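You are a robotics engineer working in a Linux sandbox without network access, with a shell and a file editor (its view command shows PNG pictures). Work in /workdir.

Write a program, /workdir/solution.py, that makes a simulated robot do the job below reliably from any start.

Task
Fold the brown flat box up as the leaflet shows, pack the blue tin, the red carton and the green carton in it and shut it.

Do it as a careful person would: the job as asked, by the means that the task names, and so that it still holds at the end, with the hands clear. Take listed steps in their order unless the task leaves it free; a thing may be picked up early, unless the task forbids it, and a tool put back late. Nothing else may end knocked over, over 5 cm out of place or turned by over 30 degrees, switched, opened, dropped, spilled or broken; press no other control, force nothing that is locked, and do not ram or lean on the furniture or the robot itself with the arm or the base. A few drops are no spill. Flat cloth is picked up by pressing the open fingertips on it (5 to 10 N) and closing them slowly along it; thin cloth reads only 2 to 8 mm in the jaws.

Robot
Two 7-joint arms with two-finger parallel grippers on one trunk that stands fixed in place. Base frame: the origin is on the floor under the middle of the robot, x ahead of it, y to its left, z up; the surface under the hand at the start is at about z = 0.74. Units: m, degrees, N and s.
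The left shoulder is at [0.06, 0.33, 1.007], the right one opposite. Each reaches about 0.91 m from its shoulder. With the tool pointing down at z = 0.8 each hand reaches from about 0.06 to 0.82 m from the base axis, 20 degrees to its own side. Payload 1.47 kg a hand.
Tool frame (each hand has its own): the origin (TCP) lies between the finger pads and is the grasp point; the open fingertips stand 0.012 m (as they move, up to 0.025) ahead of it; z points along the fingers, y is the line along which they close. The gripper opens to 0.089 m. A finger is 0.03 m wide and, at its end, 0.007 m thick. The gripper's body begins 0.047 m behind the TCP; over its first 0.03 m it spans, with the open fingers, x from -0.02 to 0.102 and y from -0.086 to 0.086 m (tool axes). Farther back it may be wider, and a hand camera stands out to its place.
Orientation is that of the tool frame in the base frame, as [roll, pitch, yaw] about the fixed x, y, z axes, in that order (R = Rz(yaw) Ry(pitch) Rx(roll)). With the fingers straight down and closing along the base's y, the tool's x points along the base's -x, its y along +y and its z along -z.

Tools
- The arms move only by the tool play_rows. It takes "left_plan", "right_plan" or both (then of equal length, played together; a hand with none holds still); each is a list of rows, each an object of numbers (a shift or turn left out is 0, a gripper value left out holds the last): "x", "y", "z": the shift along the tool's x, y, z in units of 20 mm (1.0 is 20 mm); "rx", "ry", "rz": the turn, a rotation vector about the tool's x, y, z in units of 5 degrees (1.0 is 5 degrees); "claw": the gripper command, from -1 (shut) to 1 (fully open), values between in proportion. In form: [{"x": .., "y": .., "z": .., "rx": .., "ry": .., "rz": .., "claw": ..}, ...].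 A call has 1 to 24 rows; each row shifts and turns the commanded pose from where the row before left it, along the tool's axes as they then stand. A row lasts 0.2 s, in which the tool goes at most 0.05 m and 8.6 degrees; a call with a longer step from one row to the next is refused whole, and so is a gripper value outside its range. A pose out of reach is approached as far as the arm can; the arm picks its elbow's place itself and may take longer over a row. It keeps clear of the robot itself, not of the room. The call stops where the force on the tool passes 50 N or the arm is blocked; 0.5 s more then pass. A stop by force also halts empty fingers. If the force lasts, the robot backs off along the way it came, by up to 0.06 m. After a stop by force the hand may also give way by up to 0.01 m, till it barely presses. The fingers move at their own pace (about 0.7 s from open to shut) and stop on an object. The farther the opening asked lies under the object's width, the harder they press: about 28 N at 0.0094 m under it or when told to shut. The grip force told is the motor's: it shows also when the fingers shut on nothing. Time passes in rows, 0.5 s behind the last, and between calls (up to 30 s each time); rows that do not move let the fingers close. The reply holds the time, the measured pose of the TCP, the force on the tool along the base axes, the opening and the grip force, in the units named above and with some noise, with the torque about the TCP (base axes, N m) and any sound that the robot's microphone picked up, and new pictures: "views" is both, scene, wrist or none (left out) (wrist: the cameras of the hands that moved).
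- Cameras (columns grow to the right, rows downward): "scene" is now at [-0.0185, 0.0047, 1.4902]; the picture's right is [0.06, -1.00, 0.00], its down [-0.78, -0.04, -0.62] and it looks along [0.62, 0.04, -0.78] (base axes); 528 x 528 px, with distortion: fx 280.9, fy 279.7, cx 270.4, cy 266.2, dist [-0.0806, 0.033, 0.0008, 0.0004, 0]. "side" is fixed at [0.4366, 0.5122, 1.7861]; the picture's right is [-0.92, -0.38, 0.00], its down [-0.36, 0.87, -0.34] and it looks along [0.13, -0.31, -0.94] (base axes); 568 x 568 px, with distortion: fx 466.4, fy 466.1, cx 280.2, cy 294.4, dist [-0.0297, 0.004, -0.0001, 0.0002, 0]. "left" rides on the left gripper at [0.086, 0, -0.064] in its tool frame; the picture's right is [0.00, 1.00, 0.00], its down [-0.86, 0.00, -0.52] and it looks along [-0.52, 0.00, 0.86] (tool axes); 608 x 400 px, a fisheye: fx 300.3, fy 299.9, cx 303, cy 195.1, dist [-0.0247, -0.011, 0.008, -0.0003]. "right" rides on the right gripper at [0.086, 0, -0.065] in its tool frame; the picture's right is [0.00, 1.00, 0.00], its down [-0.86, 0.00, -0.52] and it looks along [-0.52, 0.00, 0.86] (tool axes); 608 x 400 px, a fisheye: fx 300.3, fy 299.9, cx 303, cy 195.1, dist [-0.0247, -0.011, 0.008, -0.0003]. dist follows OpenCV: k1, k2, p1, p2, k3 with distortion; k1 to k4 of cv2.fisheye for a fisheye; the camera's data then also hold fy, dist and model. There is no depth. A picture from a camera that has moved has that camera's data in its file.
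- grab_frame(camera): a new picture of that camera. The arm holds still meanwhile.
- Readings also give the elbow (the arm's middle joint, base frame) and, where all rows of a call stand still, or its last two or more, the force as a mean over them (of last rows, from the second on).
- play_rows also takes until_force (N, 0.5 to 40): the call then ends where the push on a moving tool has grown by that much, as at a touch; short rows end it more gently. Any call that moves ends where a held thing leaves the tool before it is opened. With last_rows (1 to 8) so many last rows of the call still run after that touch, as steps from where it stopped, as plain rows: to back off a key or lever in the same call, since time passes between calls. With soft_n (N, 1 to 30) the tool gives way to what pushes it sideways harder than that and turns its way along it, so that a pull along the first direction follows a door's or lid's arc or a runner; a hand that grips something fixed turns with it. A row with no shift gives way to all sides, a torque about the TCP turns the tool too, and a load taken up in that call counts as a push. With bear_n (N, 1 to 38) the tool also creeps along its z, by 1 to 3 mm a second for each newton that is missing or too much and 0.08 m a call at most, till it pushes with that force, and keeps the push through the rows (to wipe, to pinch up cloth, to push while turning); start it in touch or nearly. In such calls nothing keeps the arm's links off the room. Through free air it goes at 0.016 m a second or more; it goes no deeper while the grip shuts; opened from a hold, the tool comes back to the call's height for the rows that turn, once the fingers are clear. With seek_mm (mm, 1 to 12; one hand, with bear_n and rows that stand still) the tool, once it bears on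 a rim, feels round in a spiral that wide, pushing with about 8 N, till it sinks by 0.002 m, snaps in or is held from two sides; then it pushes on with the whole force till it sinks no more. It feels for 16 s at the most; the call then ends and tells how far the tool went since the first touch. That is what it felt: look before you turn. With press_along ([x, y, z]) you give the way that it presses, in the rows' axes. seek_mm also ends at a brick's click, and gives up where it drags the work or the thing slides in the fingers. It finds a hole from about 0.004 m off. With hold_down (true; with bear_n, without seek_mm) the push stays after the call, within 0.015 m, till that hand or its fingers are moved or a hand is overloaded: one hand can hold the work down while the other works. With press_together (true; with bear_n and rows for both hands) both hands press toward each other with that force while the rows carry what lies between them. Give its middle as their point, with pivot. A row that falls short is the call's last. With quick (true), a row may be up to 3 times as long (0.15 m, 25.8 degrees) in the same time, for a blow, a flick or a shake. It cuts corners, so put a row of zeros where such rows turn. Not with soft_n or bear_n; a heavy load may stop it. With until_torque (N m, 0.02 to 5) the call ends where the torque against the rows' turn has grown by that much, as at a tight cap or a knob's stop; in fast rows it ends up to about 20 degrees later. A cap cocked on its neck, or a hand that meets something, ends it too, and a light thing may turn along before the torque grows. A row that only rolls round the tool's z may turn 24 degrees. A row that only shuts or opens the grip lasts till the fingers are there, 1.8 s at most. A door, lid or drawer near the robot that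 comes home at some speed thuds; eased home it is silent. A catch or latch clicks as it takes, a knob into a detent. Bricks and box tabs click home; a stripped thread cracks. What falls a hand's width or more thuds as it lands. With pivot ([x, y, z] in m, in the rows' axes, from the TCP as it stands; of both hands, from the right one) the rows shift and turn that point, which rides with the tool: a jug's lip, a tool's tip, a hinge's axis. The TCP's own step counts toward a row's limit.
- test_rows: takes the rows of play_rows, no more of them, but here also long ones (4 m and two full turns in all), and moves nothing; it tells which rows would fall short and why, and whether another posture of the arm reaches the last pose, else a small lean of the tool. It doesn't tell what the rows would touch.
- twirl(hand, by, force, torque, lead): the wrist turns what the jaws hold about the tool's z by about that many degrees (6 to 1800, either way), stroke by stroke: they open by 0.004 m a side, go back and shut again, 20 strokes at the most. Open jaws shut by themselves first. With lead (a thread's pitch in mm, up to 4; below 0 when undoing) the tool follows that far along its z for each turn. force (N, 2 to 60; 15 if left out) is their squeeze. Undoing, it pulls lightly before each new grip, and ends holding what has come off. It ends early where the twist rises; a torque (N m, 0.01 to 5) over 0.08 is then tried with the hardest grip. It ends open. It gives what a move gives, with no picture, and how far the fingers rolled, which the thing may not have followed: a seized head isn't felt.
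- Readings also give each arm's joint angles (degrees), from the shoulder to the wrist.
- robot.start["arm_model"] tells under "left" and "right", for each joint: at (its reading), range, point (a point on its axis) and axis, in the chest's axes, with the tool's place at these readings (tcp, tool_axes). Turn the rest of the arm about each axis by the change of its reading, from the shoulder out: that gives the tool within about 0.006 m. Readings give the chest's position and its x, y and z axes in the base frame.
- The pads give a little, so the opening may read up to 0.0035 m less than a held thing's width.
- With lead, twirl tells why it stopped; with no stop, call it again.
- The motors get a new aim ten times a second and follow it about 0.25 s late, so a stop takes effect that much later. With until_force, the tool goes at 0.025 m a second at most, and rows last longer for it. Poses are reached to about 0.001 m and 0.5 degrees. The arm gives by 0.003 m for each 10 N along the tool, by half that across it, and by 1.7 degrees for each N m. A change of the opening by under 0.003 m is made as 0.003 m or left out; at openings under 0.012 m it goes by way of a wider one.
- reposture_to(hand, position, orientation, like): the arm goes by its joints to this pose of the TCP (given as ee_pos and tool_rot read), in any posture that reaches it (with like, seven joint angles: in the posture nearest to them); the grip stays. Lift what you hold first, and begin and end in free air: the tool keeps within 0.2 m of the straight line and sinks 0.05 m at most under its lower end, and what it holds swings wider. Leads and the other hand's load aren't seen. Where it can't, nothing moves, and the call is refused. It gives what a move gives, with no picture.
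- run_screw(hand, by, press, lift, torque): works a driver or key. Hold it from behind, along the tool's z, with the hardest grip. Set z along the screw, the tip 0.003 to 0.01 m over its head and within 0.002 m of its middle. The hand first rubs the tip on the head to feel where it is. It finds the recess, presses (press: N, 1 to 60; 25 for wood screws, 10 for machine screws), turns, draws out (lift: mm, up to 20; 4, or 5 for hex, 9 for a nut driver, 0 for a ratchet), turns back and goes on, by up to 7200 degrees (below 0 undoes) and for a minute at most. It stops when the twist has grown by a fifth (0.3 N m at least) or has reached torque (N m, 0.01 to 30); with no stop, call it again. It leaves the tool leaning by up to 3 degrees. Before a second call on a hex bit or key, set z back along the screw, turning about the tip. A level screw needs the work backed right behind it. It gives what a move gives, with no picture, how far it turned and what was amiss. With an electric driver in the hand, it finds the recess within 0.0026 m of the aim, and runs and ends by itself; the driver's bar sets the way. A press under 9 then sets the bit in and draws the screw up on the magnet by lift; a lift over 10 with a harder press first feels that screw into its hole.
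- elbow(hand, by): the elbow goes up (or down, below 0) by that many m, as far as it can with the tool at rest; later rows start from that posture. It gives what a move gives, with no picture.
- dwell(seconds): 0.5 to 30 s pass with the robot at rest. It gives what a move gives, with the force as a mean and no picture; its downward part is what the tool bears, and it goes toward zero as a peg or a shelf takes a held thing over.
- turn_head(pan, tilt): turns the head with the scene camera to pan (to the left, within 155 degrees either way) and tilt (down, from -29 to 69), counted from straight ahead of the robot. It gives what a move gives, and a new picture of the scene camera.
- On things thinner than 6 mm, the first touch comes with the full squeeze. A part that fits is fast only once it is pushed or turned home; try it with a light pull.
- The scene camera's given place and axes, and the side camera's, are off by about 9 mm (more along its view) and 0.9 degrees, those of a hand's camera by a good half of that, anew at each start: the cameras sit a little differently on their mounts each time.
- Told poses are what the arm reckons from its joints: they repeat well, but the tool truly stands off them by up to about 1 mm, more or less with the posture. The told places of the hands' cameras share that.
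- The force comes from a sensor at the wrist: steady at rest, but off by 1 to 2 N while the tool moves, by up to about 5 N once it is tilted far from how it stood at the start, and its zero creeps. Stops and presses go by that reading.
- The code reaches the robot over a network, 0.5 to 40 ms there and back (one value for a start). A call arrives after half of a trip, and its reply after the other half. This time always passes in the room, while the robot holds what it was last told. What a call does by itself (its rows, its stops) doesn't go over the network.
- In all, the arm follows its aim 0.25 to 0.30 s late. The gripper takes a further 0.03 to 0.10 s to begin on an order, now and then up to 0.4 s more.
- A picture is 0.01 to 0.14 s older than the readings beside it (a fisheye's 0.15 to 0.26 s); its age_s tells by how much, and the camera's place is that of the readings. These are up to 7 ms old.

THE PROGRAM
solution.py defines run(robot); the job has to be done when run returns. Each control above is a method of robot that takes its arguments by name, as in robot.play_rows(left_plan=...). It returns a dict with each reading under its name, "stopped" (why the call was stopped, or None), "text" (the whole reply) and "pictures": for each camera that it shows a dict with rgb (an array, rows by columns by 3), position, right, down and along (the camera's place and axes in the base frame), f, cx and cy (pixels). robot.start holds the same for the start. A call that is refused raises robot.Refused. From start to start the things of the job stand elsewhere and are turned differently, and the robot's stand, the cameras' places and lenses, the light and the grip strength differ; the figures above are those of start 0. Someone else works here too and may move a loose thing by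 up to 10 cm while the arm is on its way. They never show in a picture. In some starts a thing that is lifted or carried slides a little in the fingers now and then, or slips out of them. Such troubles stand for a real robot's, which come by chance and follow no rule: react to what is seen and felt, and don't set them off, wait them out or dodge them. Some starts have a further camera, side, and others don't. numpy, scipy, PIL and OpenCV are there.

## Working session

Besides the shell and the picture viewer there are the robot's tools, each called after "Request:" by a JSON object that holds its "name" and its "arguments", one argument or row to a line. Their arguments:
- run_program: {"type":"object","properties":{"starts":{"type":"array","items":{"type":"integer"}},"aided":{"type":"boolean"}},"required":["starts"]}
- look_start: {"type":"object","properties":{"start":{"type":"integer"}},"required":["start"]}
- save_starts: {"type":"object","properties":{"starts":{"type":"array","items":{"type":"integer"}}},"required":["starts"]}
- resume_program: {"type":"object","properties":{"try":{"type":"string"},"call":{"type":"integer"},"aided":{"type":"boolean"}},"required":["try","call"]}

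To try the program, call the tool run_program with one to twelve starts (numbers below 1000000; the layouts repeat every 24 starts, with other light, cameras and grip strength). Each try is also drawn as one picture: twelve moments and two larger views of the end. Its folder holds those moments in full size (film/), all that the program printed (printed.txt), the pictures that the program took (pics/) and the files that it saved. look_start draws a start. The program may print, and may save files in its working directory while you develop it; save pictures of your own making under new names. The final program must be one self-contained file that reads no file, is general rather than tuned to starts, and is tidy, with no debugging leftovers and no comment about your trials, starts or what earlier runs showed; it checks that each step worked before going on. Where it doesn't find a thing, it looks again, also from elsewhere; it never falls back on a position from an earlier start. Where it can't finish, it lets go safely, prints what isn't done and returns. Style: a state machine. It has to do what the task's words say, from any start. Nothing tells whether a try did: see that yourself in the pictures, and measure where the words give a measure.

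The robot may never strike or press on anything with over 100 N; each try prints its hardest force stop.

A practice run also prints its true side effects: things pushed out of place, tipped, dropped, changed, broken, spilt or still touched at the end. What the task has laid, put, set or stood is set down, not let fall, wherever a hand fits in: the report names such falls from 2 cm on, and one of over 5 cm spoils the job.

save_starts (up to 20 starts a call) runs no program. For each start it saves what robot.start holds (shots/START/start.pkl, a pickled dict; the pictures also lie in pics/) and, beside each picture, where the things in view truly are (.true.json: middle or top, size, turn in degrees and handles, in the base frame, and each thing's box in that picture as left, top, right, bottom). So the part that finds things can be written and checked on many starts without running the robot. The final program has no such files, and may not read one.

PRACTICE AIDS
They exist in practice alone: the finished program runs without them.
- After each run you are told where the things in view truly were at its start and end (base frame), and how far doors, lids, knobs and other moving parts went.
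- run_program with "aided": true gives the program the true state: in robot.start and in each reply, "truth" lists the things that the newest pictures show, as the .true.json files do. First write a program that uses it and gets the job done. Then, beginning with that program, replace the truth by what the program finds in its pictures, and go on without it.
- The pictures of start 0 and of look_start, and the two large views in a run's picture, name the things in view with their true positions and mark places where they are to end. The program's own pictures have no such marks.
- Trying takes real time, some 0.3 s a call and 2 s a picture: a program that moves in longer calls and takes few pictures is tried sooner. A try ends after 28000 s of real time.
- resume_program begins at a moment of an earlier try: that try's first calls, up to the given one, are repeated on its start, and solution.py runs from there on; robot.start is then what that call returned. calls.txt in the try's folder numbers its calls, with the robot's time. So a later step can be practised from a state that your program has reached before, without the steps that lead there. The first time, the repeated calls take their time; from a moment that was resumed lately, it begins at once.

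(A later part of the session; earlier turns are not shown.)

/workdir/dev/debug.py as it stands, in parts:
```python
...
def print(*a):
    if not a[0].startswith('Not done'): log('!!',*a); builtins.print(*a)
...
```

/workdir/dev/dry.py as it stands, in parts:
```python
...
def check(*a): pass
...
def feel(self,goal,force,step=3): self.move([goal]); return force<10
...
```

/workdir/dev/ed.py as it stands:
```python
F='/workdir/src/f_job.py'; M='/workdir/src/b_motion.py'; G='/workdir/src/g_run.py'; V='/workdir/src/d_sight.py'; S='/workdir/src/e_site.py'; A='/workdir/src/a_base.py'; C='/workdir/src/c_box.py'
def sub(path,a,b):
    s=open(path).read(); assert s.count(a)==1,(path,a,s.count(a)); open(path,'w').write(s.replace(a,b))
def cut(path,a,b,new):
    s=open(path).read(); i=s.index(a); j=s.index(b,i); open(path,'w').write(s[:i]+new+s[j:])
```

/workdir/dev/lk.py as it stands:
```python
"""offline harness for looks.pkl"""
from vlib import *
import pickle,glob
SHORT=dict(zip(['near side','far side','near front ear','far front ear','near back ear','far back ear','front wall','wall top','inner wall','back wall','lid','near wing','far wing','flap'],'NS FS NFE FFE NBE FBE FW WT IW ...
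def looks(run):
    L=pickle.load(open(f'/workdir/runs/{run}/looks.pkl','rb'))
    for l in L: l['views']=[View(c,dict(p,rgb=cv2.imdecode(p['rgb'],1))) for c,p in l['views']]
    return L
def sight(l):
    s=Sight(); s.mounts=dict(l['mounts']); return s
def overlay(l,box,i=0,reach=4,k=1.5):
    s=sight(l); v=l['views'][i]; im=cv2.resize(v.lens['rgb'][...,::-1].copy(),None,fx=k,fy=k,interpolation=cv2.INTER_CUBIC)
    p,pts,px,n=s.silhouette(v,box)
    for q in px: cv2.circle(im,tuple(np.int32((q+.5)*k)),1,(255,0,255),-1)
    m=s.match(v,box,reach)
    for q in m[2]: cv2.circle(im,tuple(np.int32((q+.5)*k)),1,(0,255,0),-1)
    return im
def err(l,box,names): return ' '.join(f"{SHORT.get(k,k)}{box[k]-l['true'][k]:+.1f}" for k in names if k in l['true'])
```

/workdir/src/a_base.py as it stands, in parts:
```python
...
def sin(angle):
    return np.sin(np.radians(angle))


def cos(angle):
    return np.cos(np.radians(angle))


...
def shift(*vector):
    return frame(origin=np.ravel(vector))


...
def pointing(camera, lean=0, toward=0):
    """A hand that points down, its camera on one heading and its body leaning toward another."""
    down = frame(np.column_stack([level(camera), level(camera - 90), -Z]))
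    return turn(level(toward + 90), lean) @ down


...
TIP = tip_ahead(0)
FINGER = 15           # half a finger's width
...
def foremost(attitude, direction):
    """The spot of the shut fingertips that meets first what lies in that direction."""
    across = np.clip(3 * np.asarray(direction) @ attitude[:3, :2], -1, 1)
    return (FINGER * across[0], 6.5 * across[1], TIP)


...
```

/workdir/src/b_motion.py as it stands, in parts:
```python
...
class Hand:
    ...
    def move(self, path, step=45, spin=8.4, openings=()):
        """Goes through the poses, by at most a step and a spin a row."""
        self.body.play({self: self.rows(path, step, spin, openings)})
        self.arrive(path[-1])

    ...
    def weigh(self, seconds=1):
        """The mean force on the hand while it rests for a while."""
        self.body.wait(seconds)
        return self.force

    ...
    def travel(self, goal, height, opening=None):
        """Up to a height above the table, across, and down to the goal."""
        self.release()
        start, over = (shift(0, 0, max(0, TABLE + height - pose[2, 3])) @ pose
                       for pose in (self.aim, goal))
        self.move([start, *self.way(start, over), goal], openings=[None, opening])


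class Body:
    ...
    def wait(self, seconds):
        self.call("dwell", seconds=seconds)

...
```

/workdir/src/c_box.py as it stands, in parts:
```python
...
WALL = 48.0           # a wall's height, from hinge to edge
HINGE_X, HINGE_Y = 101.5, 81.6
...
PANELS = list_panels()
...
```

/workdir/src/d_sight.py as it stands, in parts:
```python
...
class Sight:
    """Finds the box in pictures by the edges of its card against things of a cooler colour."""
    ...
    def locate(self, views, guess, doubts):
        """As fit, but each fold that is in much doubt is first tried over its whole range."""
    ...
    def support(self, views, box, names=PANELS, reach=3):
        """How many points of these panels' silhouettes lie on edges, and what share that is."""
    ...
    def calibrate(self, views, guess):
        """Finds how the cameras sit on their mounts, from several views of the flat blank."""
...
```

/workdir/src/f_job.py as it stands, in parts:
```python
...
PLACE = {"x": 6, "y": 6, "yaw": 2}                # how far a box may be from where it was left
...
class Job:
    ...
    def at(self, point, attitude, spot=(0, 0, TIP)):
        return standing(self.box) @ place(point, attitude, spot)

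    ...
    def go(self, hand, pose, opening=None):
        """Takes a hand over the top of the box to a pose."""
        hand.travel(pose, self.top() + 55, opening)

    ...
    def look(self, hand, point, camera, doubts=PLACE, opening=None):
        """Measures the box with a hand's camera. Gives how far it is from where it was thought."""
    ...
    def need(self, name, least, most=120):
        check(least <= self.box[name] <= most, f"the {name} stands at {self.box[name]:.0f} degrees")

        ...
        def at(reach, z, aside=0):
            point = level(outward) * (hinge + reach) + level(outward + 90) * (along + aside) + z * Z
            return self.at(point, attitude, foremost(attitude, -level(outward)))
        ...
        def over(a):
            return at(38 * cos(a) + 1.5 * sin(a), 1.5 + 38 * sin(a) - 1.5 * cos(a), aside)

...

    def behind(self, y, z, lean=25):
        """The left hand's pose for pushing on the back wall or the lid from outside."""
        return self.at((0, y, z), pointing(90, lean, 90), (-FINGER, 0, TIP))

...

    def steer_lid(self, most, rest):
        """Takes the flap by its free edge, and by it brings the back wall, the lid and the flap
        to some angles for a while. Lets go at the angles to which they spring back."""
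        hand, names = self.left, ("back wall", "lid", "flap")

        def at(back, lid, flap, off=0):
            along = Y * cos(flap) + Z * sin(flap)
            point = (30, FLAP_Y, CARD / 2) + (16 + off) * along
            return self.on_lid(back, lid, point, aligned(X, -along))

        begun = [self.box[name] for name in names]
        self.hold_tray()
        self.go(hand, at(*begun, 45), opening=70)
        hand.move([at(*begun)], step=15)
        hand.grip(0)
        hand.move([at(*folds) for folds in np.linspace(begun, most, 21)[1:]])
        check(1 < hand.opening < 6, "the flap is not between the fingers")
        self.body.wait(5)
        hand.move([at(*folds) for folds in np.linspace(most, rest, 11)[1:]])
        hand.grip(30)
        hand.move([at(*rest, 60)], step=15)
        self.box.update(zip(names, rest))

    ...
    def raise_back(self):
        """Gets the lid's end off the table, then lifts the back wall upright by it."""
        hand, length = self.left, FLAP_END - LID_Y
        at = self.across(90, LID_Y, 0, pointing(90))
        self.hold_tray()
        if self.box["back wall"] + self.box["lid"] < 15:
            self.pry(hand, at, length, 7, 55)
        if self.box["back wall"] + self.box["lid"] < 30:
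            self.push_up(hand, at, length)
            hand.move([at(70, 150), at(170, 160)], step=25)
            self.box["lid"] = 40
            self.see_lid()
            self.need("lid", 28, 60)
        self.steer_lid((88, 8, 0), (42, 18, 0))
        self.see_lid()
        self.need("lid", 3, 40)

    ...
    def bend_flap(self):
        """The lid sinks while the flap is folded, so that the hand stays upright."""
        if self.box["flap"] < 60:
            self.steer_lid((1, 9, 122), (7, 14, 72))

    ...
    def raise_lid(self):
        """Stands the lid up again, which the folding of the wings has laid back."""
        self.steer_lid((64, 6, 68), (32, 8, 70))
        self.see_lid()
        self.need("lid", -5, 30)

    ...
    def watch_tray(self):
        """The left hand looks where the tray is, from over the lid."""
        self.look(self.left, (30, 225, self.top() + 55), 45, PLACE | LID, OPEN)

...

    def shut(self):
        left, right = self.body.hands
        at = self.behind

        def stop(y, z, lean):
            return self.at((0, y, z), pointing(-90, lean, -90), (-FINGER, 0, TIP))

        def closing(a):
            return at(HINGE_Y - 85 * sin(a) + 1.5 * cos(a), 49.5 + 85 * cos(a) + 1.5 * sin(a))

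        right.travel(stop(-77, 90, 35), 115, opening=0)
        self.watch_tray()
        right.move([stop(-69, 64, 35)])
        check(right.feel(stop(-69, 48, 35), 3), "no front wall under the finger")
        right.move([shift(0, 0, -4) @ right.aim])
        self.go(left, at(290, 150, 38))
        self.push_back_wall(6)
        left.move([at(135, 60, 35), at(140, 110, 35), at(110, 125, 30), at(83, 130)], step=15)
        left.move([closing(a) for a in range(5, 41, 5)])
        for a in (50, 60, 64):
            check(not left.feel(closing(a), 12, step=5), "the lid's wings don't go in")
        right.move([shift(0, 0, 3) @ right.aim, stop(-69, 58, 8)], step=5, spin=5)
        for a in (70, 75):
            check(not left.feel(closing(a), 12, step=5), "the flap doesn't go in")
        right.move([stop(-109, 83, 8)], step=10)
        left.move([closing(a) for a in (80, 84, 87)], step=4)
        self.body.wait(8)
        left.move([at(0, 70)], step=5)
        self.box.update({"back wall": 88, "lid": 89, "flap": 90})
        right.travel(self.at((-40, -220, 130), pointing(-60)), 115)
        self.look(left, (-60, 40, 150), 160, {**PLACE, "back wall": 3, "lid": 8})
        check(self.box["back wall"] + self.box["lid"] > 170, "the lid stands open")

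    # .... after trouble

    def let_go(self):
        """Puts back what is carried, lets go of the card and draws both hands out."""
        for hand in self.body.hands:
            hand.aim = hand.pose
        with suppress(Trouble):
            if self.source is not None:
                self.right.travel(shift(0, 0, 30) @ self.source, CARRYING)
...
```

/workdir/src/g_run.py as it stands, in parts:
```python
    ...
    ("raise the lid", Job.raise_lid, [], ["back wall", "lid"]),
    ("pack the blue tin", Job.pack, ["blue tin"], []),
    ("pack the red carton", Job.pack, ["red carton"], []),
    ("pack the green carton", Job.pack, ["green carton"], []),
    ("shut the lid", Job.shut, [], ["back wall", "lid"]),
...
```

View /workdir/v/a.png

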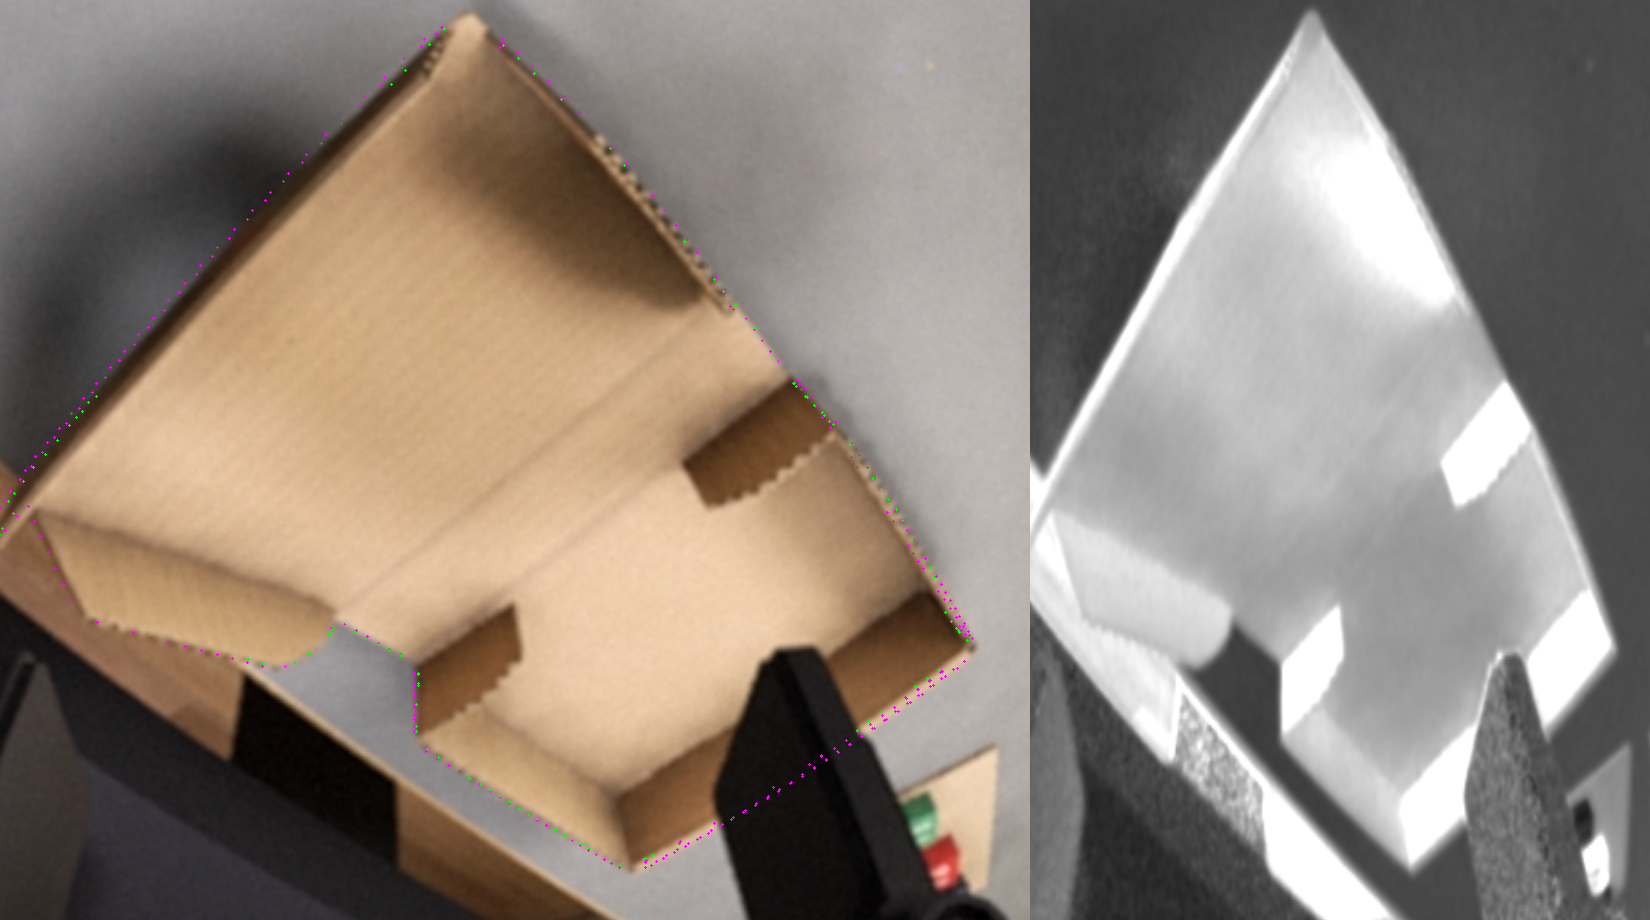

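```bash
cd /workdir/dev && cat > /tmp/e.py <<'EOF'
from ed import *
cut(F,'    def behind(self','    def steer_lid','')
sub(F,'self.steer_lid((88, 8, 0), (42, 18, 0))','self.steer_lid((90, 12, 0), (37, 26, 0))')
sub(F,'self.box["lid"] = 40\n','self.box["lid"] = 32\n')
sub(F,'self.need("lid", 28, 60)','self.need("lid", 24, 60)')
sub(F,'self.steer_lid((1, 9, 122), (7, 14, 72))','self.steer_lid((1, 9, 122), (4, 21, 70))')
sub(F,'self.steer_lid((64, 6, 68), (32, 8, 70))','self.steer_lid((56, 14, 70), (11, 15, 68))')
sub(F,'self.need("lid", -5, 30)','self.need("lid", 5, 40)')
cut(F,'    def shut(self):','    # .... after trouble','''    def shut(self):
        """The left hand pushes the lid over. A finger of the right one guides the flap in."""
        left, right = self.body.hands

        def guide(y, z, lean):
            return self.at((0, y, z), pointing(-90, lean, -90), (-FINGER, 0, TIP))

        def behind(y, z, lean=38):
            return self.at((0, y, z), pointing(90, lean, 90), (-FINGER, 0, TIP))

        def closing(a):
            """The finger slides away from the hinge, so that its drag holds the back wall up."""
            along, normal = Z * cos(a) - Y * sin(a), Y * cos(a) + Z * sin(a)
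            point = (0, HINGE_Y, WALL + 1.5) + np.interp(a, (10, 40, 90), (8, 30, 95)) * along
            attitude = pointing(90, 25, 90)
            return self.at(point - 1.5 * normal, attitude, foremost(attitude, -normal))

        right.travel(guide(-77, 90, 35), 115, opening=0)
        self.watch_tray()
        right.move([guide(-69, 64, 35)])
        check(right.feel(guide(-69, 48, 35), 3), "no front wall under the finger")
        right.move([shift(0, 0, -4) @ right.aim])
        self.go(left, behind(315, 36), opening=0)
        free = left.force
        left.move([behind(*point) for point in ((250, 36), (235, 70), (205, 105), (175, 130))], 20)
        left.move([behind(143, 85), behind(120, 52), behind(108, 50), behind(98, 54, 32), closing(10)], 10)
        check(np.linalg.norm(left.weigh(5) - free) > 1.5, "the back wall is not felt")
        left.move([closing(a) for a in range(15, 41, 5)])
        for a in (48, 56, 64):
            check(not left.feel(closing(a), 12, step=5), "the lid's wings don't go in")
        right.move([shift(0, 0, 3) @ right.aim, guide(-69, 58, 8)], step=5, spin=5)
        for a in (72, 80):
            check(not left.feel(closing(a), 12, step=5), "the flap doesn't go in")
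        right.move([guide(-109, 83, 8)], step=10)
        left.move([closing(a) for a in (85, 90, 93)], step=4)
        self.body.wait(8)
        left.move([shift(0, 0, 20) @ left.aim], step=5)
        self.box.update({"back wall": 88, "lid": 89, "flap": 90})
        right.travel(self.at((-40, -220, 130), pointing(-60)), 115)
        self.look(left, (-60, 40, 150), 160, {**PLACE, "back wall": 3, "lid": 8})
        check(self.box["back wall"] + self.box["lid"] > 170, "the lid stands open")

''')
sub(G,'Job.pack, ["blue tin"], []','Job.pack, ["blue tin"], ["back wall", "lid"]')
sub(G,'Job.pack, ["red carton"], []','Job.pack, ["red carton"], ["back wall", "lid"]')
sub(G,'Job.pack, ["green carton"], []','Job.pack, ["green carton"], ["back wall", "lid"]')
EOF
PYTHONPATH=. python3 /tmp/e.py && python3 dry.py | tail -8 && cd .. && ./B tries=2 from=041_start16:12; cat dev/vlib.py; ls runs/*/looks.pkl
```

```text
16 fold the far wing          t 14 gap(189, 8, 8, 2) lim(43, 'l', 4, 1) err(0, 'l', 3) jump(8, 'l', 7, 1)
17 fold the near wing         t 12 gap(179, 8, 8, 2) lim(6, 'l', 4, 1) err(0, 'l', 3) jump(12, 'l', 2, 1)
18 raise the lid              t 27 gap(32, 10, 11, 4) lim(10, 'l', 4, 1) err(0, 'l', 8) jump(10, 'l', 7, 1)
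19 pack the blue tin          t 21 gap(97, 1, 10, 9) lim(15, 'l', 7, 7) err(0, 'r', 11) jump(10, 'r', 4, 8)
20 pack the red carton        t 16 gap(99, 1, 5, 1) lim(34, 'r', 4, 2) err(0, 'r', 10) jump(10, 'r', 4, 1)
21 pack the green carton      t 16 gap(145, 1, 5, 10) lim(31, 'r', 4, 3) err(0, 'r', 10) jump(9, 'r', 4, 7)
22 shut the lid               t 56 gap(58, 0, 3, 15) lim(15, 'l', 7, 21) err(0, 'r', 19) jump(9, 'r', 7, 13)
1.8187048435211182
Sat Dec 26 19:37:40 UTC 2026
resume 041_start16 call 151
import sys,time; sys.path.insert(0,'/workdir/dev'); sys.path.insert(0,'/workdir')
for f in ('a_base','b_motion','c_box','d_sight'): exec(compile(open(f'/workdir/src/{f}.py').read(),f'/workdir/src/{f}.py','exec'))
from data import load
from mont import mont
np.set_printoptions(precision=2,suppress=True,linewidth=200)
def truebox(truth):
    T={t['name']:t for t in truth}; P=[];Q=[]
    for k,p in (('left side',(-101.5,0)),('right side',(101.5,0)),('front wall',(0,-81.6)),('back wall',(0,81.6))):
        if 'brown flat box '+k in T: P.append(p); Q.append(np.array(T['brown flat box '+k]['pivot'][:2])*1000)
    b=T['brown flat box']; P.append((0,0)); Q.append(np.array(b['centre'][:2])*1000)
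    P=np.array(P,float);Q=np.array(Q); p=P-P.mean(0); q=Q-Q.mean(0)
    yaw=np.degrees(np.arctan2((p[:,0]*q[:,1]-p[:,1]*q[:,0]).sum(),(p*q).sum())) if len(P)>2 else b['yaw']
    return np.r_[Q.mean(0)-turn(Z,yaw)[:2,:2]@P.mean(0),yaw]
S12=(0,2,4,5,6,9,12,14,15,17,18,23)
runs/037_start0/looks.pkl
runs/037_start16/looks.pkl
runs/037_start17/looks.pkl
runs/037_start18/looks.pkl
runs/038_start0/looks.pkl
runs/038_start16/looks.pkl
runs/038_start17/looks.pkl
runs/038_start18/looks.pkl
runs/039_start0/looks.pkl
runs/039_start1/looks.pkl
runs/039_start16/looks.pkl
runs/039_start18/looks.pkl
runs/040_start0/looks.pkl
runs/040_start16/looks.pkl
runs/040_start17/looks.pkl
runs/040_start18/looks.pkl
runs/041_start16/looks.pkl
runs/041_start2/looks.pkl
runs/041_start4/looks.pkl
runs/041_start6/looks.pkl
runs/042_start16/looks.pkl
```

```bash
cd /workdir/dev && cat > t12.py <<'EOF'
from lk import *
def variants(v,k):
    R,G,B=np.moveaxis(v.colour,-1,0); l=v.light
    if k==0: return (R-B)/(3*l+15)
    ref=np.percentile(l,70)
    if k==1: return (R-B)/(3*np.sqrt((l+5)*ref))
    if k==2: return (R-B)/(3*ref)
    if k==3: return (R-B)/(1.5*(l+ref))
res={k:[] for k in range(4)}
for run in ['039_start0','039_start1','039_start16','039_start18','040_start0','040_start16','040_start17','040_start18','041_start16','041_start2','041_start4','041_start6','042_start16']:
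    L=looks(run)
    for k in res:
        mounts=None
        for i,l in enumerate(L):
            for v in l['views']: v.warmth=variants(v,k)
            s=sight(l)
            if l['doubts'] is None:
                if 'name' in l: continue
                s=Sight(); b=s.calibrate(l['views'],l['guess']); mounts=s.mounts; kind='cal'
            else:
                if mounts: s.mounts=dict(mounts)
                g=dict(l['guess']); g.update({n:l['true'][n] for n in('back wall','lid','flap','near wing','far wing') if n in l['true'] and l['true'][n]!=79.1 and abs(l['true'][n]-79)>.5})
                b=s.locate(l['views'],g,{n:min(d,10) if n in PANELS else max(d,PL[n]) for n,d in l['doubts'].items() for PL in [dict(x=6,y=6,yaw=2)]}); kind='multi' if len(l['views'])>1 else l['step']
            if 'x' not in l['true']: continue
            res[k].append((kind,run,i,*[b[n]-l['true'][n] for n in('x','y','yaw')],s.support(l['views'],b)[1]))
pickle.dump(res,open('/workdir/v/t12.pkl','wb'))
for kind in sorted({r[0] for r in res[0]}):
    print(kind)
    for k in res:
        a=np.array([r[3:] for r in res[k] if r[0]==kind]); print('  ',k,len(a),'rms',np.sqrt((a[:,:3]**2).mean(0)),'max',abs(a[:,:3]).max(0),'share',np.array([a[:,3].min(),a[:,3].mean()]))
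EOF
nohup python3 t12.py > /tmp/t12.txt 2>&1 &
```

```text
(no output)
```

Request:
{"name": "resume_program", "arguments": {
  "try": "041_start16",
  "call": 151,
  "aided": true
}}

```text
start 16: the program ran to its end; ended at 598 s after 141 calls; force stops 0; side effects: red carton was let fall 3 cm into its place; picture: runs/043_start16/film.png
truly, at the start (base frame, m): brown flat box middle [0.449, 0.211, 0.741], turned 0.0 degrees; blue tin middle [0.43, -0.228, 0.755], turned -11.0 degrees; brown flat box inside top [0.449, 0.213, 0.743], turned 0.0 degrees; red carton middle [0.449, -0.146, 0.756], turned -16.0 degrees; green carton middle [0.467, -0.07, 0.755], turned -16.0 degrees; goods board middle [0.448, -0.152, 0.743], turned -13.0 degrees; brown flat box left side middle [0.323, 0.211, 0.741], turned to 0.0 degrees (shut 90.0, open 0.0); brown flat box front wall middle [0.449, 0.105, 0.741], turned to -0.0 degrees (shut 90.0, open 0.0); brown flat box back wall middle [0.449, 0.317, 0.741], turned to -0.0 degrees (shut 90.0, open 0.0); brown flat box wall top middle [0.449, 0.078, 0.741], turned to -0.0 degrees (shut 90.0, open 0.0); brown flat box left front ear middle [0.323, 0.104, 0.741], turned to -0.0 degrees (shut 90.0, open 0.0); brown flat box left back ear middle [0.324, 0.316, 0.741], turned to 0.0 degrees (shut 90.0, open 0.0); brown flat box inner wall middle [0.449, 0.051, 0.741], turned to 0.0 degrees (shut 90.0, open 0.0); brown flat box right side middle [0.575, 0.211, 0.741], turned to 0.0 degrees (shut 90.0, open 0.0); brown flat box right front ear middle [0.574, 0.103, 0.741], turned to -0.0 degrees (shut 90.0, open 0.0); brown flat box right back ear middle [0.574, 0.316, 0.741], turned to 0.0 degrees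 (shut 90.0, open 0.0)
truly, at the end (base frame, m): brown flat box middle [0.453, 0.19, 0.741], turned 4.0 degrees; blue tin middle [0.451, 0.23, 0.752], turned 4.0 degrees; brown flat box inside top [0.453, 0.191, 0.743], turned 4.0 degrees; red carton middle [0.443, -0.1, 0.767], turned -16.0 degrees; green carton middle [0.467, -0.07, 0.755], turned -16.0 degrees; goods board middle [0.448, -0.152, 0.743], turned -13.0 degrees; brown flat box wall top middle [0.458, 0.111, 0.79], turned to 81.7 degrees (shut 90.0, open 0.0); brown flat box front wall middle [0.459, 0.108, 0.766], turned to 89.5 degrees (shut 90.0, open 0.0); brown flat box inner wall middle [0.458, 0.115, 0.767], turned to 97.4 degrees (shut 90.0, open 0.0); brown flat box right front ear middle [0.531, 0.116, 0.766], turned to 89.6 degrees (shut 90.0, open 0.0); brown flat box left lid wing middle [0.345, 0.378, 0.797], turned to 94.2 degrees (shut 90.0, open 0.0); brown flat box lid flap middle [0.436, 0.459, 0.829], turned to 66.6 degrees (shut 90.0, open 0.0); yellow towel middle [0.709, -0.219, 0.741], its own corners [[0.842, -0.355, 0.742], [0.846, -0.095, 0.741], [0.583, -0.088, 0.741], [0.579, -0.348, 0.741]], 100% lying open; thumb nut middle [0.595, -0.392, 0.748], turned 90.0 degrees; brown flat box lid middle [0.44, 0.389, 0.779], turned to 14.6 degrees (shut 90.0, open 0.0); brown flat box left back ear middle [0.374, 0.262, 0.766], turned to 92.5 degrees (shut 90.0, open 0.0)
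truly, parts that move: brown flat box left side turns from 90 (shut) to 0 (open) degrees: 0 at the start, 0 to 89.5 on the way, 89.1 at the end; brown flat box front wall turns from 90 (shut) to 0 (open) degrees: -0 at the start, -0 to 89.5 on the way, 89.5 at the end; brown flat box back wall turns from 90 (shut) to 0 (open) degrees: -0 at the start, -0.1 to 81.1 on the way, 8.9 at the end; brown flat box wall top turns from 90 (shut) to 0 (open) degrees: -0 at the start, -0 to 82.1 on the way, 81.7 at the end; brown flat box left front ear turns from 90 (shut) to 0 (open) degrees: -0 at the start, -0 to 89.6 on the way, 89.6 at the end; brown flat box left back ear turns from 90 (shut) to 0 (open) degrees: 0 at the start, 0 to 92.6 on the way, 92.5 at the end; brown flat box inner wall turns from 90 (shut) to 0 (open) degrees: 0 at the start, 0 to 97.4 on the way, 97.4 at the end; brown flat box right side turns from 90 (shut) to 0 (open) degrees: 0 at the start, 0 to 88.9 on the way, 88.8 at the end
Trouble in 'pack the red carton': stopped in row 6 (right hand): the held thing left the tool; the commanded pose is now the measured one
Trouble in 'pack the red carton': the fingers don't go down beside the red carton
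```

```bash
cd /workdir && ./LL 043 12 12 | grep -E "steer|LOOK"; ./L 043 | awk '/^== 18/{f=1} f' | sed -E 's/the commanded pose is now the measured one//; s/ +/ /g' | cut -c1-200; cat /tmp/t12.txt
```

```text
LOOK 0 75/0.62 x 452>452.4(+0.3) y 190>187.8(+0.0) yaw 3>3.4(+0.0)
LOOK 1 110/0.52 x 452>452.9(-0.1) y 188>188.2(-0.0) yaw 3>3.5(+0.0) BW 0>0.3(+0.2) LID 32>32.2(-0.2)
174 move/steer_li t360 L[30. 277.6 95.7] F[0.2 -0. -0.1] w70.3 |
176 move/steer_li t366 L[29.5 47.7 213.4] F[-3.7 2.2 -10. ] w3.2 | FBE=89 BW=80 LID=24 FL=-2
177 wait/steer_li t372 l[30. 47. 213.5] F[-3. 2.2 -9.5] w3.2 r[0.8 -0.2 7.4] F[-1.4 -1.7 28.4] |
178 move/steer_li t374 L[30.7 197.3 182.2] F[1.1 -1.2 -1.2] w2.8 | BW=39 FL=0
180 move/steer_li t377 L[30. 224.8 233.8] F[-0.1 -0.4 -0.1] w30.1 |
LOOK 2 122/0.55 x 453>453.0(-0.4) y 188>187.3(-1.5) yaw 3>3.4(+0.1) BW 37>37.5(-0.8) LID 26>28.0(+0.6)
== 18 raise the lid call 215 try 0 real 639
216 move/travel t475 L[30.8 296.1 90.2] F[-0.1 -0.2 0.4] w70.0 |
217 move/steer_li t476 L[30.3 286.2 46. ] F[-0.6 0. 0.1] w70.0 |
218 move/grip t477 L[30.3 286.9 40.6] F[-0.2 2.8 0.6] w2.8 |
219 move/steer_li t482 L[30.7 150.1 193.5] F[0.8 -1.6 -4.2] w3.2 | BW=51 LID=23 FL=66
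220 wait/steer_li t488 l[31.2 150. 193.8] F[-0.7 -2.2 -6.2] w3.2 r[0.8 3.3 7.6] F[-0.8 1.4 29.3] |
221 move/steer_li t490 L[30.9 266.8 93. ] F[-1.1 1.8 0.7] w3.2 | BW=9 LID=19
222 move/grip t491 L[30.5 266. 92.7] F[-0.2 -0.1 0. ] w30.1 | LID=16
223 move/steer_li t492 L[30.6 262.6 152.9] F[-0.2 0.6 -0.1] w30.1 |
224 move/travel t498 L[-39.4 201.6 181. ] F[-0.2 0.1 0. ] w59.8 |
225 wait/views t498 |
226 views/look t498 pic left |
LOOK 3 89/0.40 x 453>453.6(+0.2) y 187>189.4(-1.6) yaw 3>3.9(-0.1) BW 11>9.4(+0.6) LID 15>12.7(-2.8)
== 19 pack the blue tin call 226 try 0 real 745
227 releas/travel t501 R[0.1 -1.1 16.9] F[-0. -0.1 -0.3] | box[-0.2 0.2 -0.1]
228 move/travel t504 R[-48. -420.1 96.1] F[0. 0. -0.2] w72.1 |
229 wait/views t505 |
230 views/seek t505 pic right |
GOODS blue tin [ 428.4 -228.3 -10.9] [-1.6 -0.3 0.1]
231 move/pack t506 R[-53.3 -415.4 35.7] F[0.1 -0. -0.1] w72.1 |
232 feel/pack t509 R[-53.7 -415.7 6.2] F[-0.3 -0.9 1.2] w72.1 TOUCH |
233 move/pack t510 R[-54. -415.1 18.2] F[0.2 -0.1 -0.5] w72.1 |
234 move/grip t512 R[-53.4 -414.8 14.8] F[0.3 -0.2 -0.4] w56.0 |
235 move/travel t516 L[30. 225. 174.1] F[-0.4 -0.3 -0.1] w88.9 |
236 wait/views t517 |
237 views/look t517 pic left |
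LOOK 5 94/0.42 x 454>453.8(+0.5) y 189>190.7(+0.9) yaw 4>4.4(+0.4) BW 9>9.9(+1.0) LID 13>15.7(+1.1)
238 move/travel t520 R[-0.5 39.4 64.8] F[0. 0. -1.2] w56.0 | box[-0.5 -1. -0.7]
239 feel/set_down t525 R[-0.7 39.6 12.2] F[0.1 -0. 0.1] w56.0 TOUCH |
240 move/grip t526 R[-0.8 39.6 13.5] F[0.1 -0.1 0. ] w62.3 |
241 move/set_down t527 R[0.5 38.8 101.8] F[-0.1 -0.2 -0.5] w62.3 |
242 wait/views t528 |
243 views/pack t528 pic right |
GOODS blue tin [452.1 229.6 4.4] [ 1.1 -0.4 0.4]
== 20 pack the red carton call 243 try 0 real 830
244 move/travel t531 R[-28. -337.4 94.6] F[0.1 0.1 -0.3] w62.3 |
245 wait/views t532 |
246 views/seek t532 pic right |
GOODS red carton [ 448.4 -146.6 -16. ] [-0.6 -0.6 0. ]
247 move/pack t533 R[-30.6 -336.2 35. ] F[0.3 -0.4 -0.1] w62.3 |
248 feel/pack t536 R[-31. -335.5 6.6] F[-0.7 0.1 0.9] w62.6 TOUCH |
249 move/pack t537 R[-31.7 -335.9 18.1] F[0.1 -0. -0.2] w62.3 |
250 move/grip t538 R[-31.7 -335.8 15.3] F[0.2 0.4 0. ] w45.8 |
251 move/travel t540 L[30. 224.5 183.3] F[-0.1 0.1 0. ] w88.9 |
252 wait/views t541 |
253 views/look t541 pic left |
LOOK 8 83/0.39 x 454>453.9(+0.5) y 191>187.9(-1.8) yaw 4>4.2(+0.4) BW 10>8.2(-0.7) LID 16>15.4(+0.8)
254 move/travel t543 R[-31.7 -198.6 72.9] F[-0. -0.3 -0.1] w39.2 STOP stopped in row 6 (right hand): the held thing left the tool; | box[-0.4 1.9 -0.4]
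!! Trouble in 'pack the red carton': stopped in row 6 (right hand): the held thing left the tool; 
255 move/travel t545 R[-30.6 -333.4 44.5] F[-0.3 0.2 -0.4] w39.2 |
256 feel/set_down t547 R[-29.9 -333.8 27.4] F[-0.1 -0.1 0.2] w39.2 TOUCH |
257 move/let_go t548 L[29.3 227.4 183.2] F[-0.2 -0.1 0.1] w88.9 |
258 move/let_go t548 L[29.3 227.4 183.3] F[-0.2 0. 0. ] w88.9 |
259 move/let_go t550 R[-30.1 -332.9 87.8] F[-0.2 0.2 -0.1] w39.2 |
260 move/let_go t551 R[-30.6 -333.3 169.2] F[-0.1 0. -0.2] w39.2 |
261 togeth/stand_ba t553 L[-112.5 165.8 367.1] F[-0.2 -0.1 0. ] w88.9 R[-163.8 -521.9 367. ] F[0.1 0.3 -0.4] w88.9 |
262 stand_/find_aga t555 |
263 stand_/find_aga t556 |
264 wait/views t557 |
265 views/find_aga t557 pic scene |
266 togeth/survey t561 L[12.2 169.4 212.1] F[-0.2 -0.1 0.1] w88.9 R[-27.3 -129.1 214.1] F[0. 0. -0.1] w88.9 | box[ 4.2 4.4 -0.4]
267 wait/views t562 |
268 views/survey t562 pic left |
269 views/survey t562 pic right |
270 togeth/survey t568 L[67.6 105.3 191.6] F[-0.3 -0.1 0. ] w88.9 R[-134.4 -112.5 196.6] F[0.1 -0.1 -0.2] w88.9 |
271 togeth/survey t570 L[67.6 105.3 191.6] F[-0.5 -0.1 0.1] w88.9 R[-156.7 -108.5 193.1] F[0.2 -0.1 -0.2] w88.9 |
272 wait/views t571 |
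273 views/survey t571 pic left |
274 views/survey t571 pic right |
275 togeth/stand_ba t576 L[-107.4 168.5 366.7] F[-0.4 -0.1 0.2] w88.9 R[-156.7 -449.2 338.7] F[-0.1 -0.1 -0.1] w88.9 |
276 togeth/stand_ba t578 L[-107.3 168.5 366.6] F[-0.3 -0.1 0.2] w88.9 R[-157. -519.7 368.6] F[0.1 -0. -0.3] w88.9 |
277 stand_/find_aga t578 |
278 stand_/find_aga t580 |
LOOK 9 330/0.45 x 450>453.4(+0.2) y 185>188.9(-0.9) yaw 4>4.0(+0.2) BW 8>6.4(-2.5) LID 15>16.3(+1.7)
== 20 pack the red carton call 278 try 1 real 961
279 move/travel t584 R[-26.8 -336.2 92.6] F[-0.1 -0.1 -0.1] w61.9 | box[-0.2 0.8 -0. ]
280 wait/views t585 |
281 views/seek t585 pic right |
GOODS red carton [433.5 -96.6 -16.3] [-9.5 3.4 -0.3]
282 move/travel t586 R[-41. -284.4 92.9] F[-0.1 -0.1 -0.1] w61.9 |
283 wait/views t588 |
284 views/seek t588 pic right |
GOODS red carton [432.9 -97.1 -16.1] [-10.1 2.9 -0.1]
285 move/pack t589 R[-40.9 -285. 33.9] F[0.2 -0.1 0. ] w61.9 |
286 feel/pack t590 R[-41.1 -285.3 24.9] F[-0.1 -0.4 0.7] w61.9 TOUCH |
!! Trouble in 'pack the red carton': the fingers don't go down beside the red carton
287 move/travel t592 R[-28.6 -333.9 48.4] F[-0.3 0. -0.2] w61.9 |
288 feel/set_down t594 R[-28.4 -333.9 35. ] F[-0.1 -0.4 0.2] w61.9 TOUCH |
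289 move/let_go t594 L[-112.1 164.2 367.8] F[-0.2 -0.3 -0.1] w88.9 |
290 move/let_go t595 L[-112.1 164.2 367.8] F[-0.1 -0.2 0.1] w88.9 |
291 move/let_go t597 R[-29.2 -333.9 95.6] F[0. 0. -0.2] w61.9 |
292 move/let_go t598 R[-29.3 -333.9 169.4] F[0. 0.1 -0.3] w61.9 |
END {'NS': 89, 'FS': 89, 'NFE': 90, 'FFE': 90, 'NBE': 92, 'FBE': 88, 'FW': 90, 'WT': 82, 'IW': 97, 'BW': 8, 'LID': 15, 'NW': 94, 'FWG': 90, 'FL': 67} real 1005

   0 7 rms [3.01 3.92 0.31] max [6.13 6.82 0.64] share [0.2 0.5]
   1 7 rms [3.02 4.02 0.33] max [5.91 6.91 0.69] share [0.2  0.52]
   2 7 rms [6.34 4.71 0.61] max [12.72  7.76  1.31] share [0.26 0.5 ]
   3 7 rms [3.31 4.07 0.32] max [6.72 6.93 0.67] share [0.19 0.51]
bend the far wing
   0 1 rms [0.24 0.29 0.03] max [0.24 0.29 0.03] share [0.4 0.4]
   1 1 rms [0.29 0.48 0.07] max [0.29 0.48 0.07] share [0.51 0.51]
   2 1 rms [1.13 0.24 0.06] max [1.13 0.24 0.06] share [0.64 0.64]
   3 1 rms [0.27 0.32 0.17] max [0.27 0.32 0.17] share [0.56 0.56]
bend the near wing
   0 1 rms [0.29 0.36 0.12] max [0.29 0.36 0.12] share [0.4 0.4]
   1 1 rms [0.39 0.39 0.11] max [0.39 0.39 0.11] share [0.57 0.57]
   2 1 rms [1.08 0.5  0.22] max [1.08 0.5  0.22] share [0.67 0.67]
   3 1 rms [0.2  0.5  0.07] max [0.2  0.5  0.07] share [0.52 0.52]
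cal
   0 8 rms [0.49 0.75 0.2 ] max [0.97 1.27 0.34] share [0.7  0.77]
   1 8 rms [0.5  0.77 0.18] max [1.02 1.27 0.34] share [0.68 0.77]
   2 8 rms [0.5  0.83 0.18] max [1.03 1.34 0.35] share [0.68 0.77]
   3 8 rms [0.49 0.78 0.19] max [0.97 1.28 0.34] share [0.69 0.77]
fold the far front ear
   0 7 rms [1.95 0.69 0.21] max [3.96 1.2  0.4 ] share [0.44 0.59]
   1 7 rms [1.87 0.83 0.31] max [3.72 1.37 0.75] share [0.42 0.59]
   2 7 rms [1.53 0.98 0.16] max [3.96 1.55 0.27] share [0.31 0.57]
   3 7 rms [1.23 0.85 0.17] max [3.08 1.3  0.32] share [0.3  0.58]
fold the far side
   0 7 rms [0.94 1.83 0.3 ] max [2.25 2.9  0.49] share [0.68 0.75]
   1 7 rms [0.65 1.73 0.3 ] max [1.48 2.98 0.4 ] share [0.66 0.73]
   2 7 rms [0.58 1.39 0.31] max [1.1  2.63 0.37] share [0.59 0.7 ]
   3 7 rms [0.67 1.8  0.31] max [1.48 3.18 0.41] share [0.67 0.72]
fold the far wing
   0 2 rms [0.25 4.28 0.22] max [0.35 6.05 0.28] share [0.52 0.54]
   1 2 rms [0.26 0.75 0.07] max [0.37 0.87 0.09] share [0.53 0.57]
   2 2 rms [0.45 0.9  0.17] max [0.49 0.93 0.18] share [0.65 0.67]
   3 2 rms [0.4  0.76 0.25] max [0.4  0.89 0.36] share [0.49 0.53]
fold the flap
   0 1 rms [0.41 1.69 0.13] max [0.41 1.69 0.13] share [0.47 0.47]
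   1 1 rms [0.45 1.57 0.27] max [0.45 1.57 0.27] share [0.56 0.56]
   2 1 rms [0.32 1.04 0.34] max [0.32 1.04 0.34] share [0.59 0.59]
   3 1 rms [0.59 0.83 0.17] max [0.59 0.83 0.17] share [0.57 0.57]
fold the near front ear
   0 2 rms [0.47 1.46 0.05] max [0.65 1.86 0.07] share [0.62 0.66]
   1 2 rms [0.31 1.3  0.16] max [0.32 1.54 0.18] share [0.61 0.7 ]
   2 2 rms [0.69 1.36 0.18] max [0.79 1.59 0.21] share [0.67 0.72]
   3 2 rms [0.43 1.3  0.16] max [0.46 1.51 0.17] share [0.58 0.67]
fold the near side
   0 10 rms [1.61 0.88 0.35] max [2.76 1.34 0.67] share [0.57 0.71]
   1 10 rms [1.87 1.07 0.38] max [3.22 1.84 0.77] share [0.58 0.71]
   2 10 rms [2.04 1.31 0.37] max [3.63 2.82 0.81] share [0.5  0.64]
   3 10 rms [1.73 1.04 0.35] max [2.81 2.05 0.74] share [0.55 0.7 ]
fold the near wing
   0 3 rms [0.38 5.72 0.48] max [0.6  6.75 0.77] share [0.53 0.55]
   1 3 rms [0.27 0.5  0.23] max [0.37 0.58 0.3 ] share [0.5  0.52]
   2 3 rms [0.69 0.34 0.19] max [0.83 0.54 0.23] share [0.55 0.57]
   3 3 rms [0.28 0.33 0.24] max [0.49 0.45 0.31] share [0.48 0.49]
multi
   0 29 rms [0.91 0.76 0.35] max [3.32 1.37 1.07] share [0.27 0.54]
   1 29 rms [1.08 0.68 0.37] max [3.95 1.28 1.1 ] share [0.21 0.57]
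   2 29 rms [1.31 0.69 0.38] max [4.67 1.52 1.16] share [0.23 0.6 ]
   3 29 rms [1.12 0.7  0.38] max [4.07 1.24 1.14] share [0.22 0.57]
pack the blue tin
   0 1 rms [0.08 2.64 0.24] max [0.08 2.64 0.24] share [0.44 0.44]
   1 1 rms [0.45 0.01 0.28] max [0.45 0.01 0.28] share [0.47 0.47]
   2 1 rms [0.57 0.38 0.36] max [0.57 0.38 0.36] share [0.53 0.53]
   3 1 rms [0.49 0.02 0.32] max [0.49 0.02 0.32] share [0.48 0.48]
raise the back wall
   0 24 rms [0.97 1.34 0.28] max [1.98 5.66 0.65] share [0.25 0.53]
   1 24 rms [0.86 0.6  0.23] max [2.01 1.21 0.54] share [0.36 0.59]
   2 24 rms [1.01 0.6  0.24] max [2.   1.12 0.39] share [0.39 0.6 ]
   3 24 rms [0.88 0.59 0.23] max [1.88 1.17 0.47] share [0.35 0.57]
raise the front wall
   0 8 rms [0.79 0.9  0.19] max [1.56 1.62 0.31] share [0.33 0.49]
   1 8 rms [1.43 0.51 0.26] max [2.3  0.85 0.38] share [0.3  0.51]
   2 8 rms [0.83 0.96 0.22] max [1.39 1.73 0.44] share [0.34 0.52]
   3 8 rms [1.41 0.52 0.27] max [2.21 0.74 0.4 ] share [0.33 0.5 ]
raise the lid
   0 1 rms [0.29 0.85 0.05] max [0.29 0.85 0.05] share [0.54 0.54]
   1 1 rms [0.07 1.02 0.11] max [0.07 1.02 0.11] share [0.64 0.64]
   2 1 rms [0.41 0.95 0.15] max [0.41 0.95 0.15] share [0.6 0.6]
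   3 1 rms [0.03 0.92 0.12] max [0.03 0.92 0.12] share [0.63 0.63]
```

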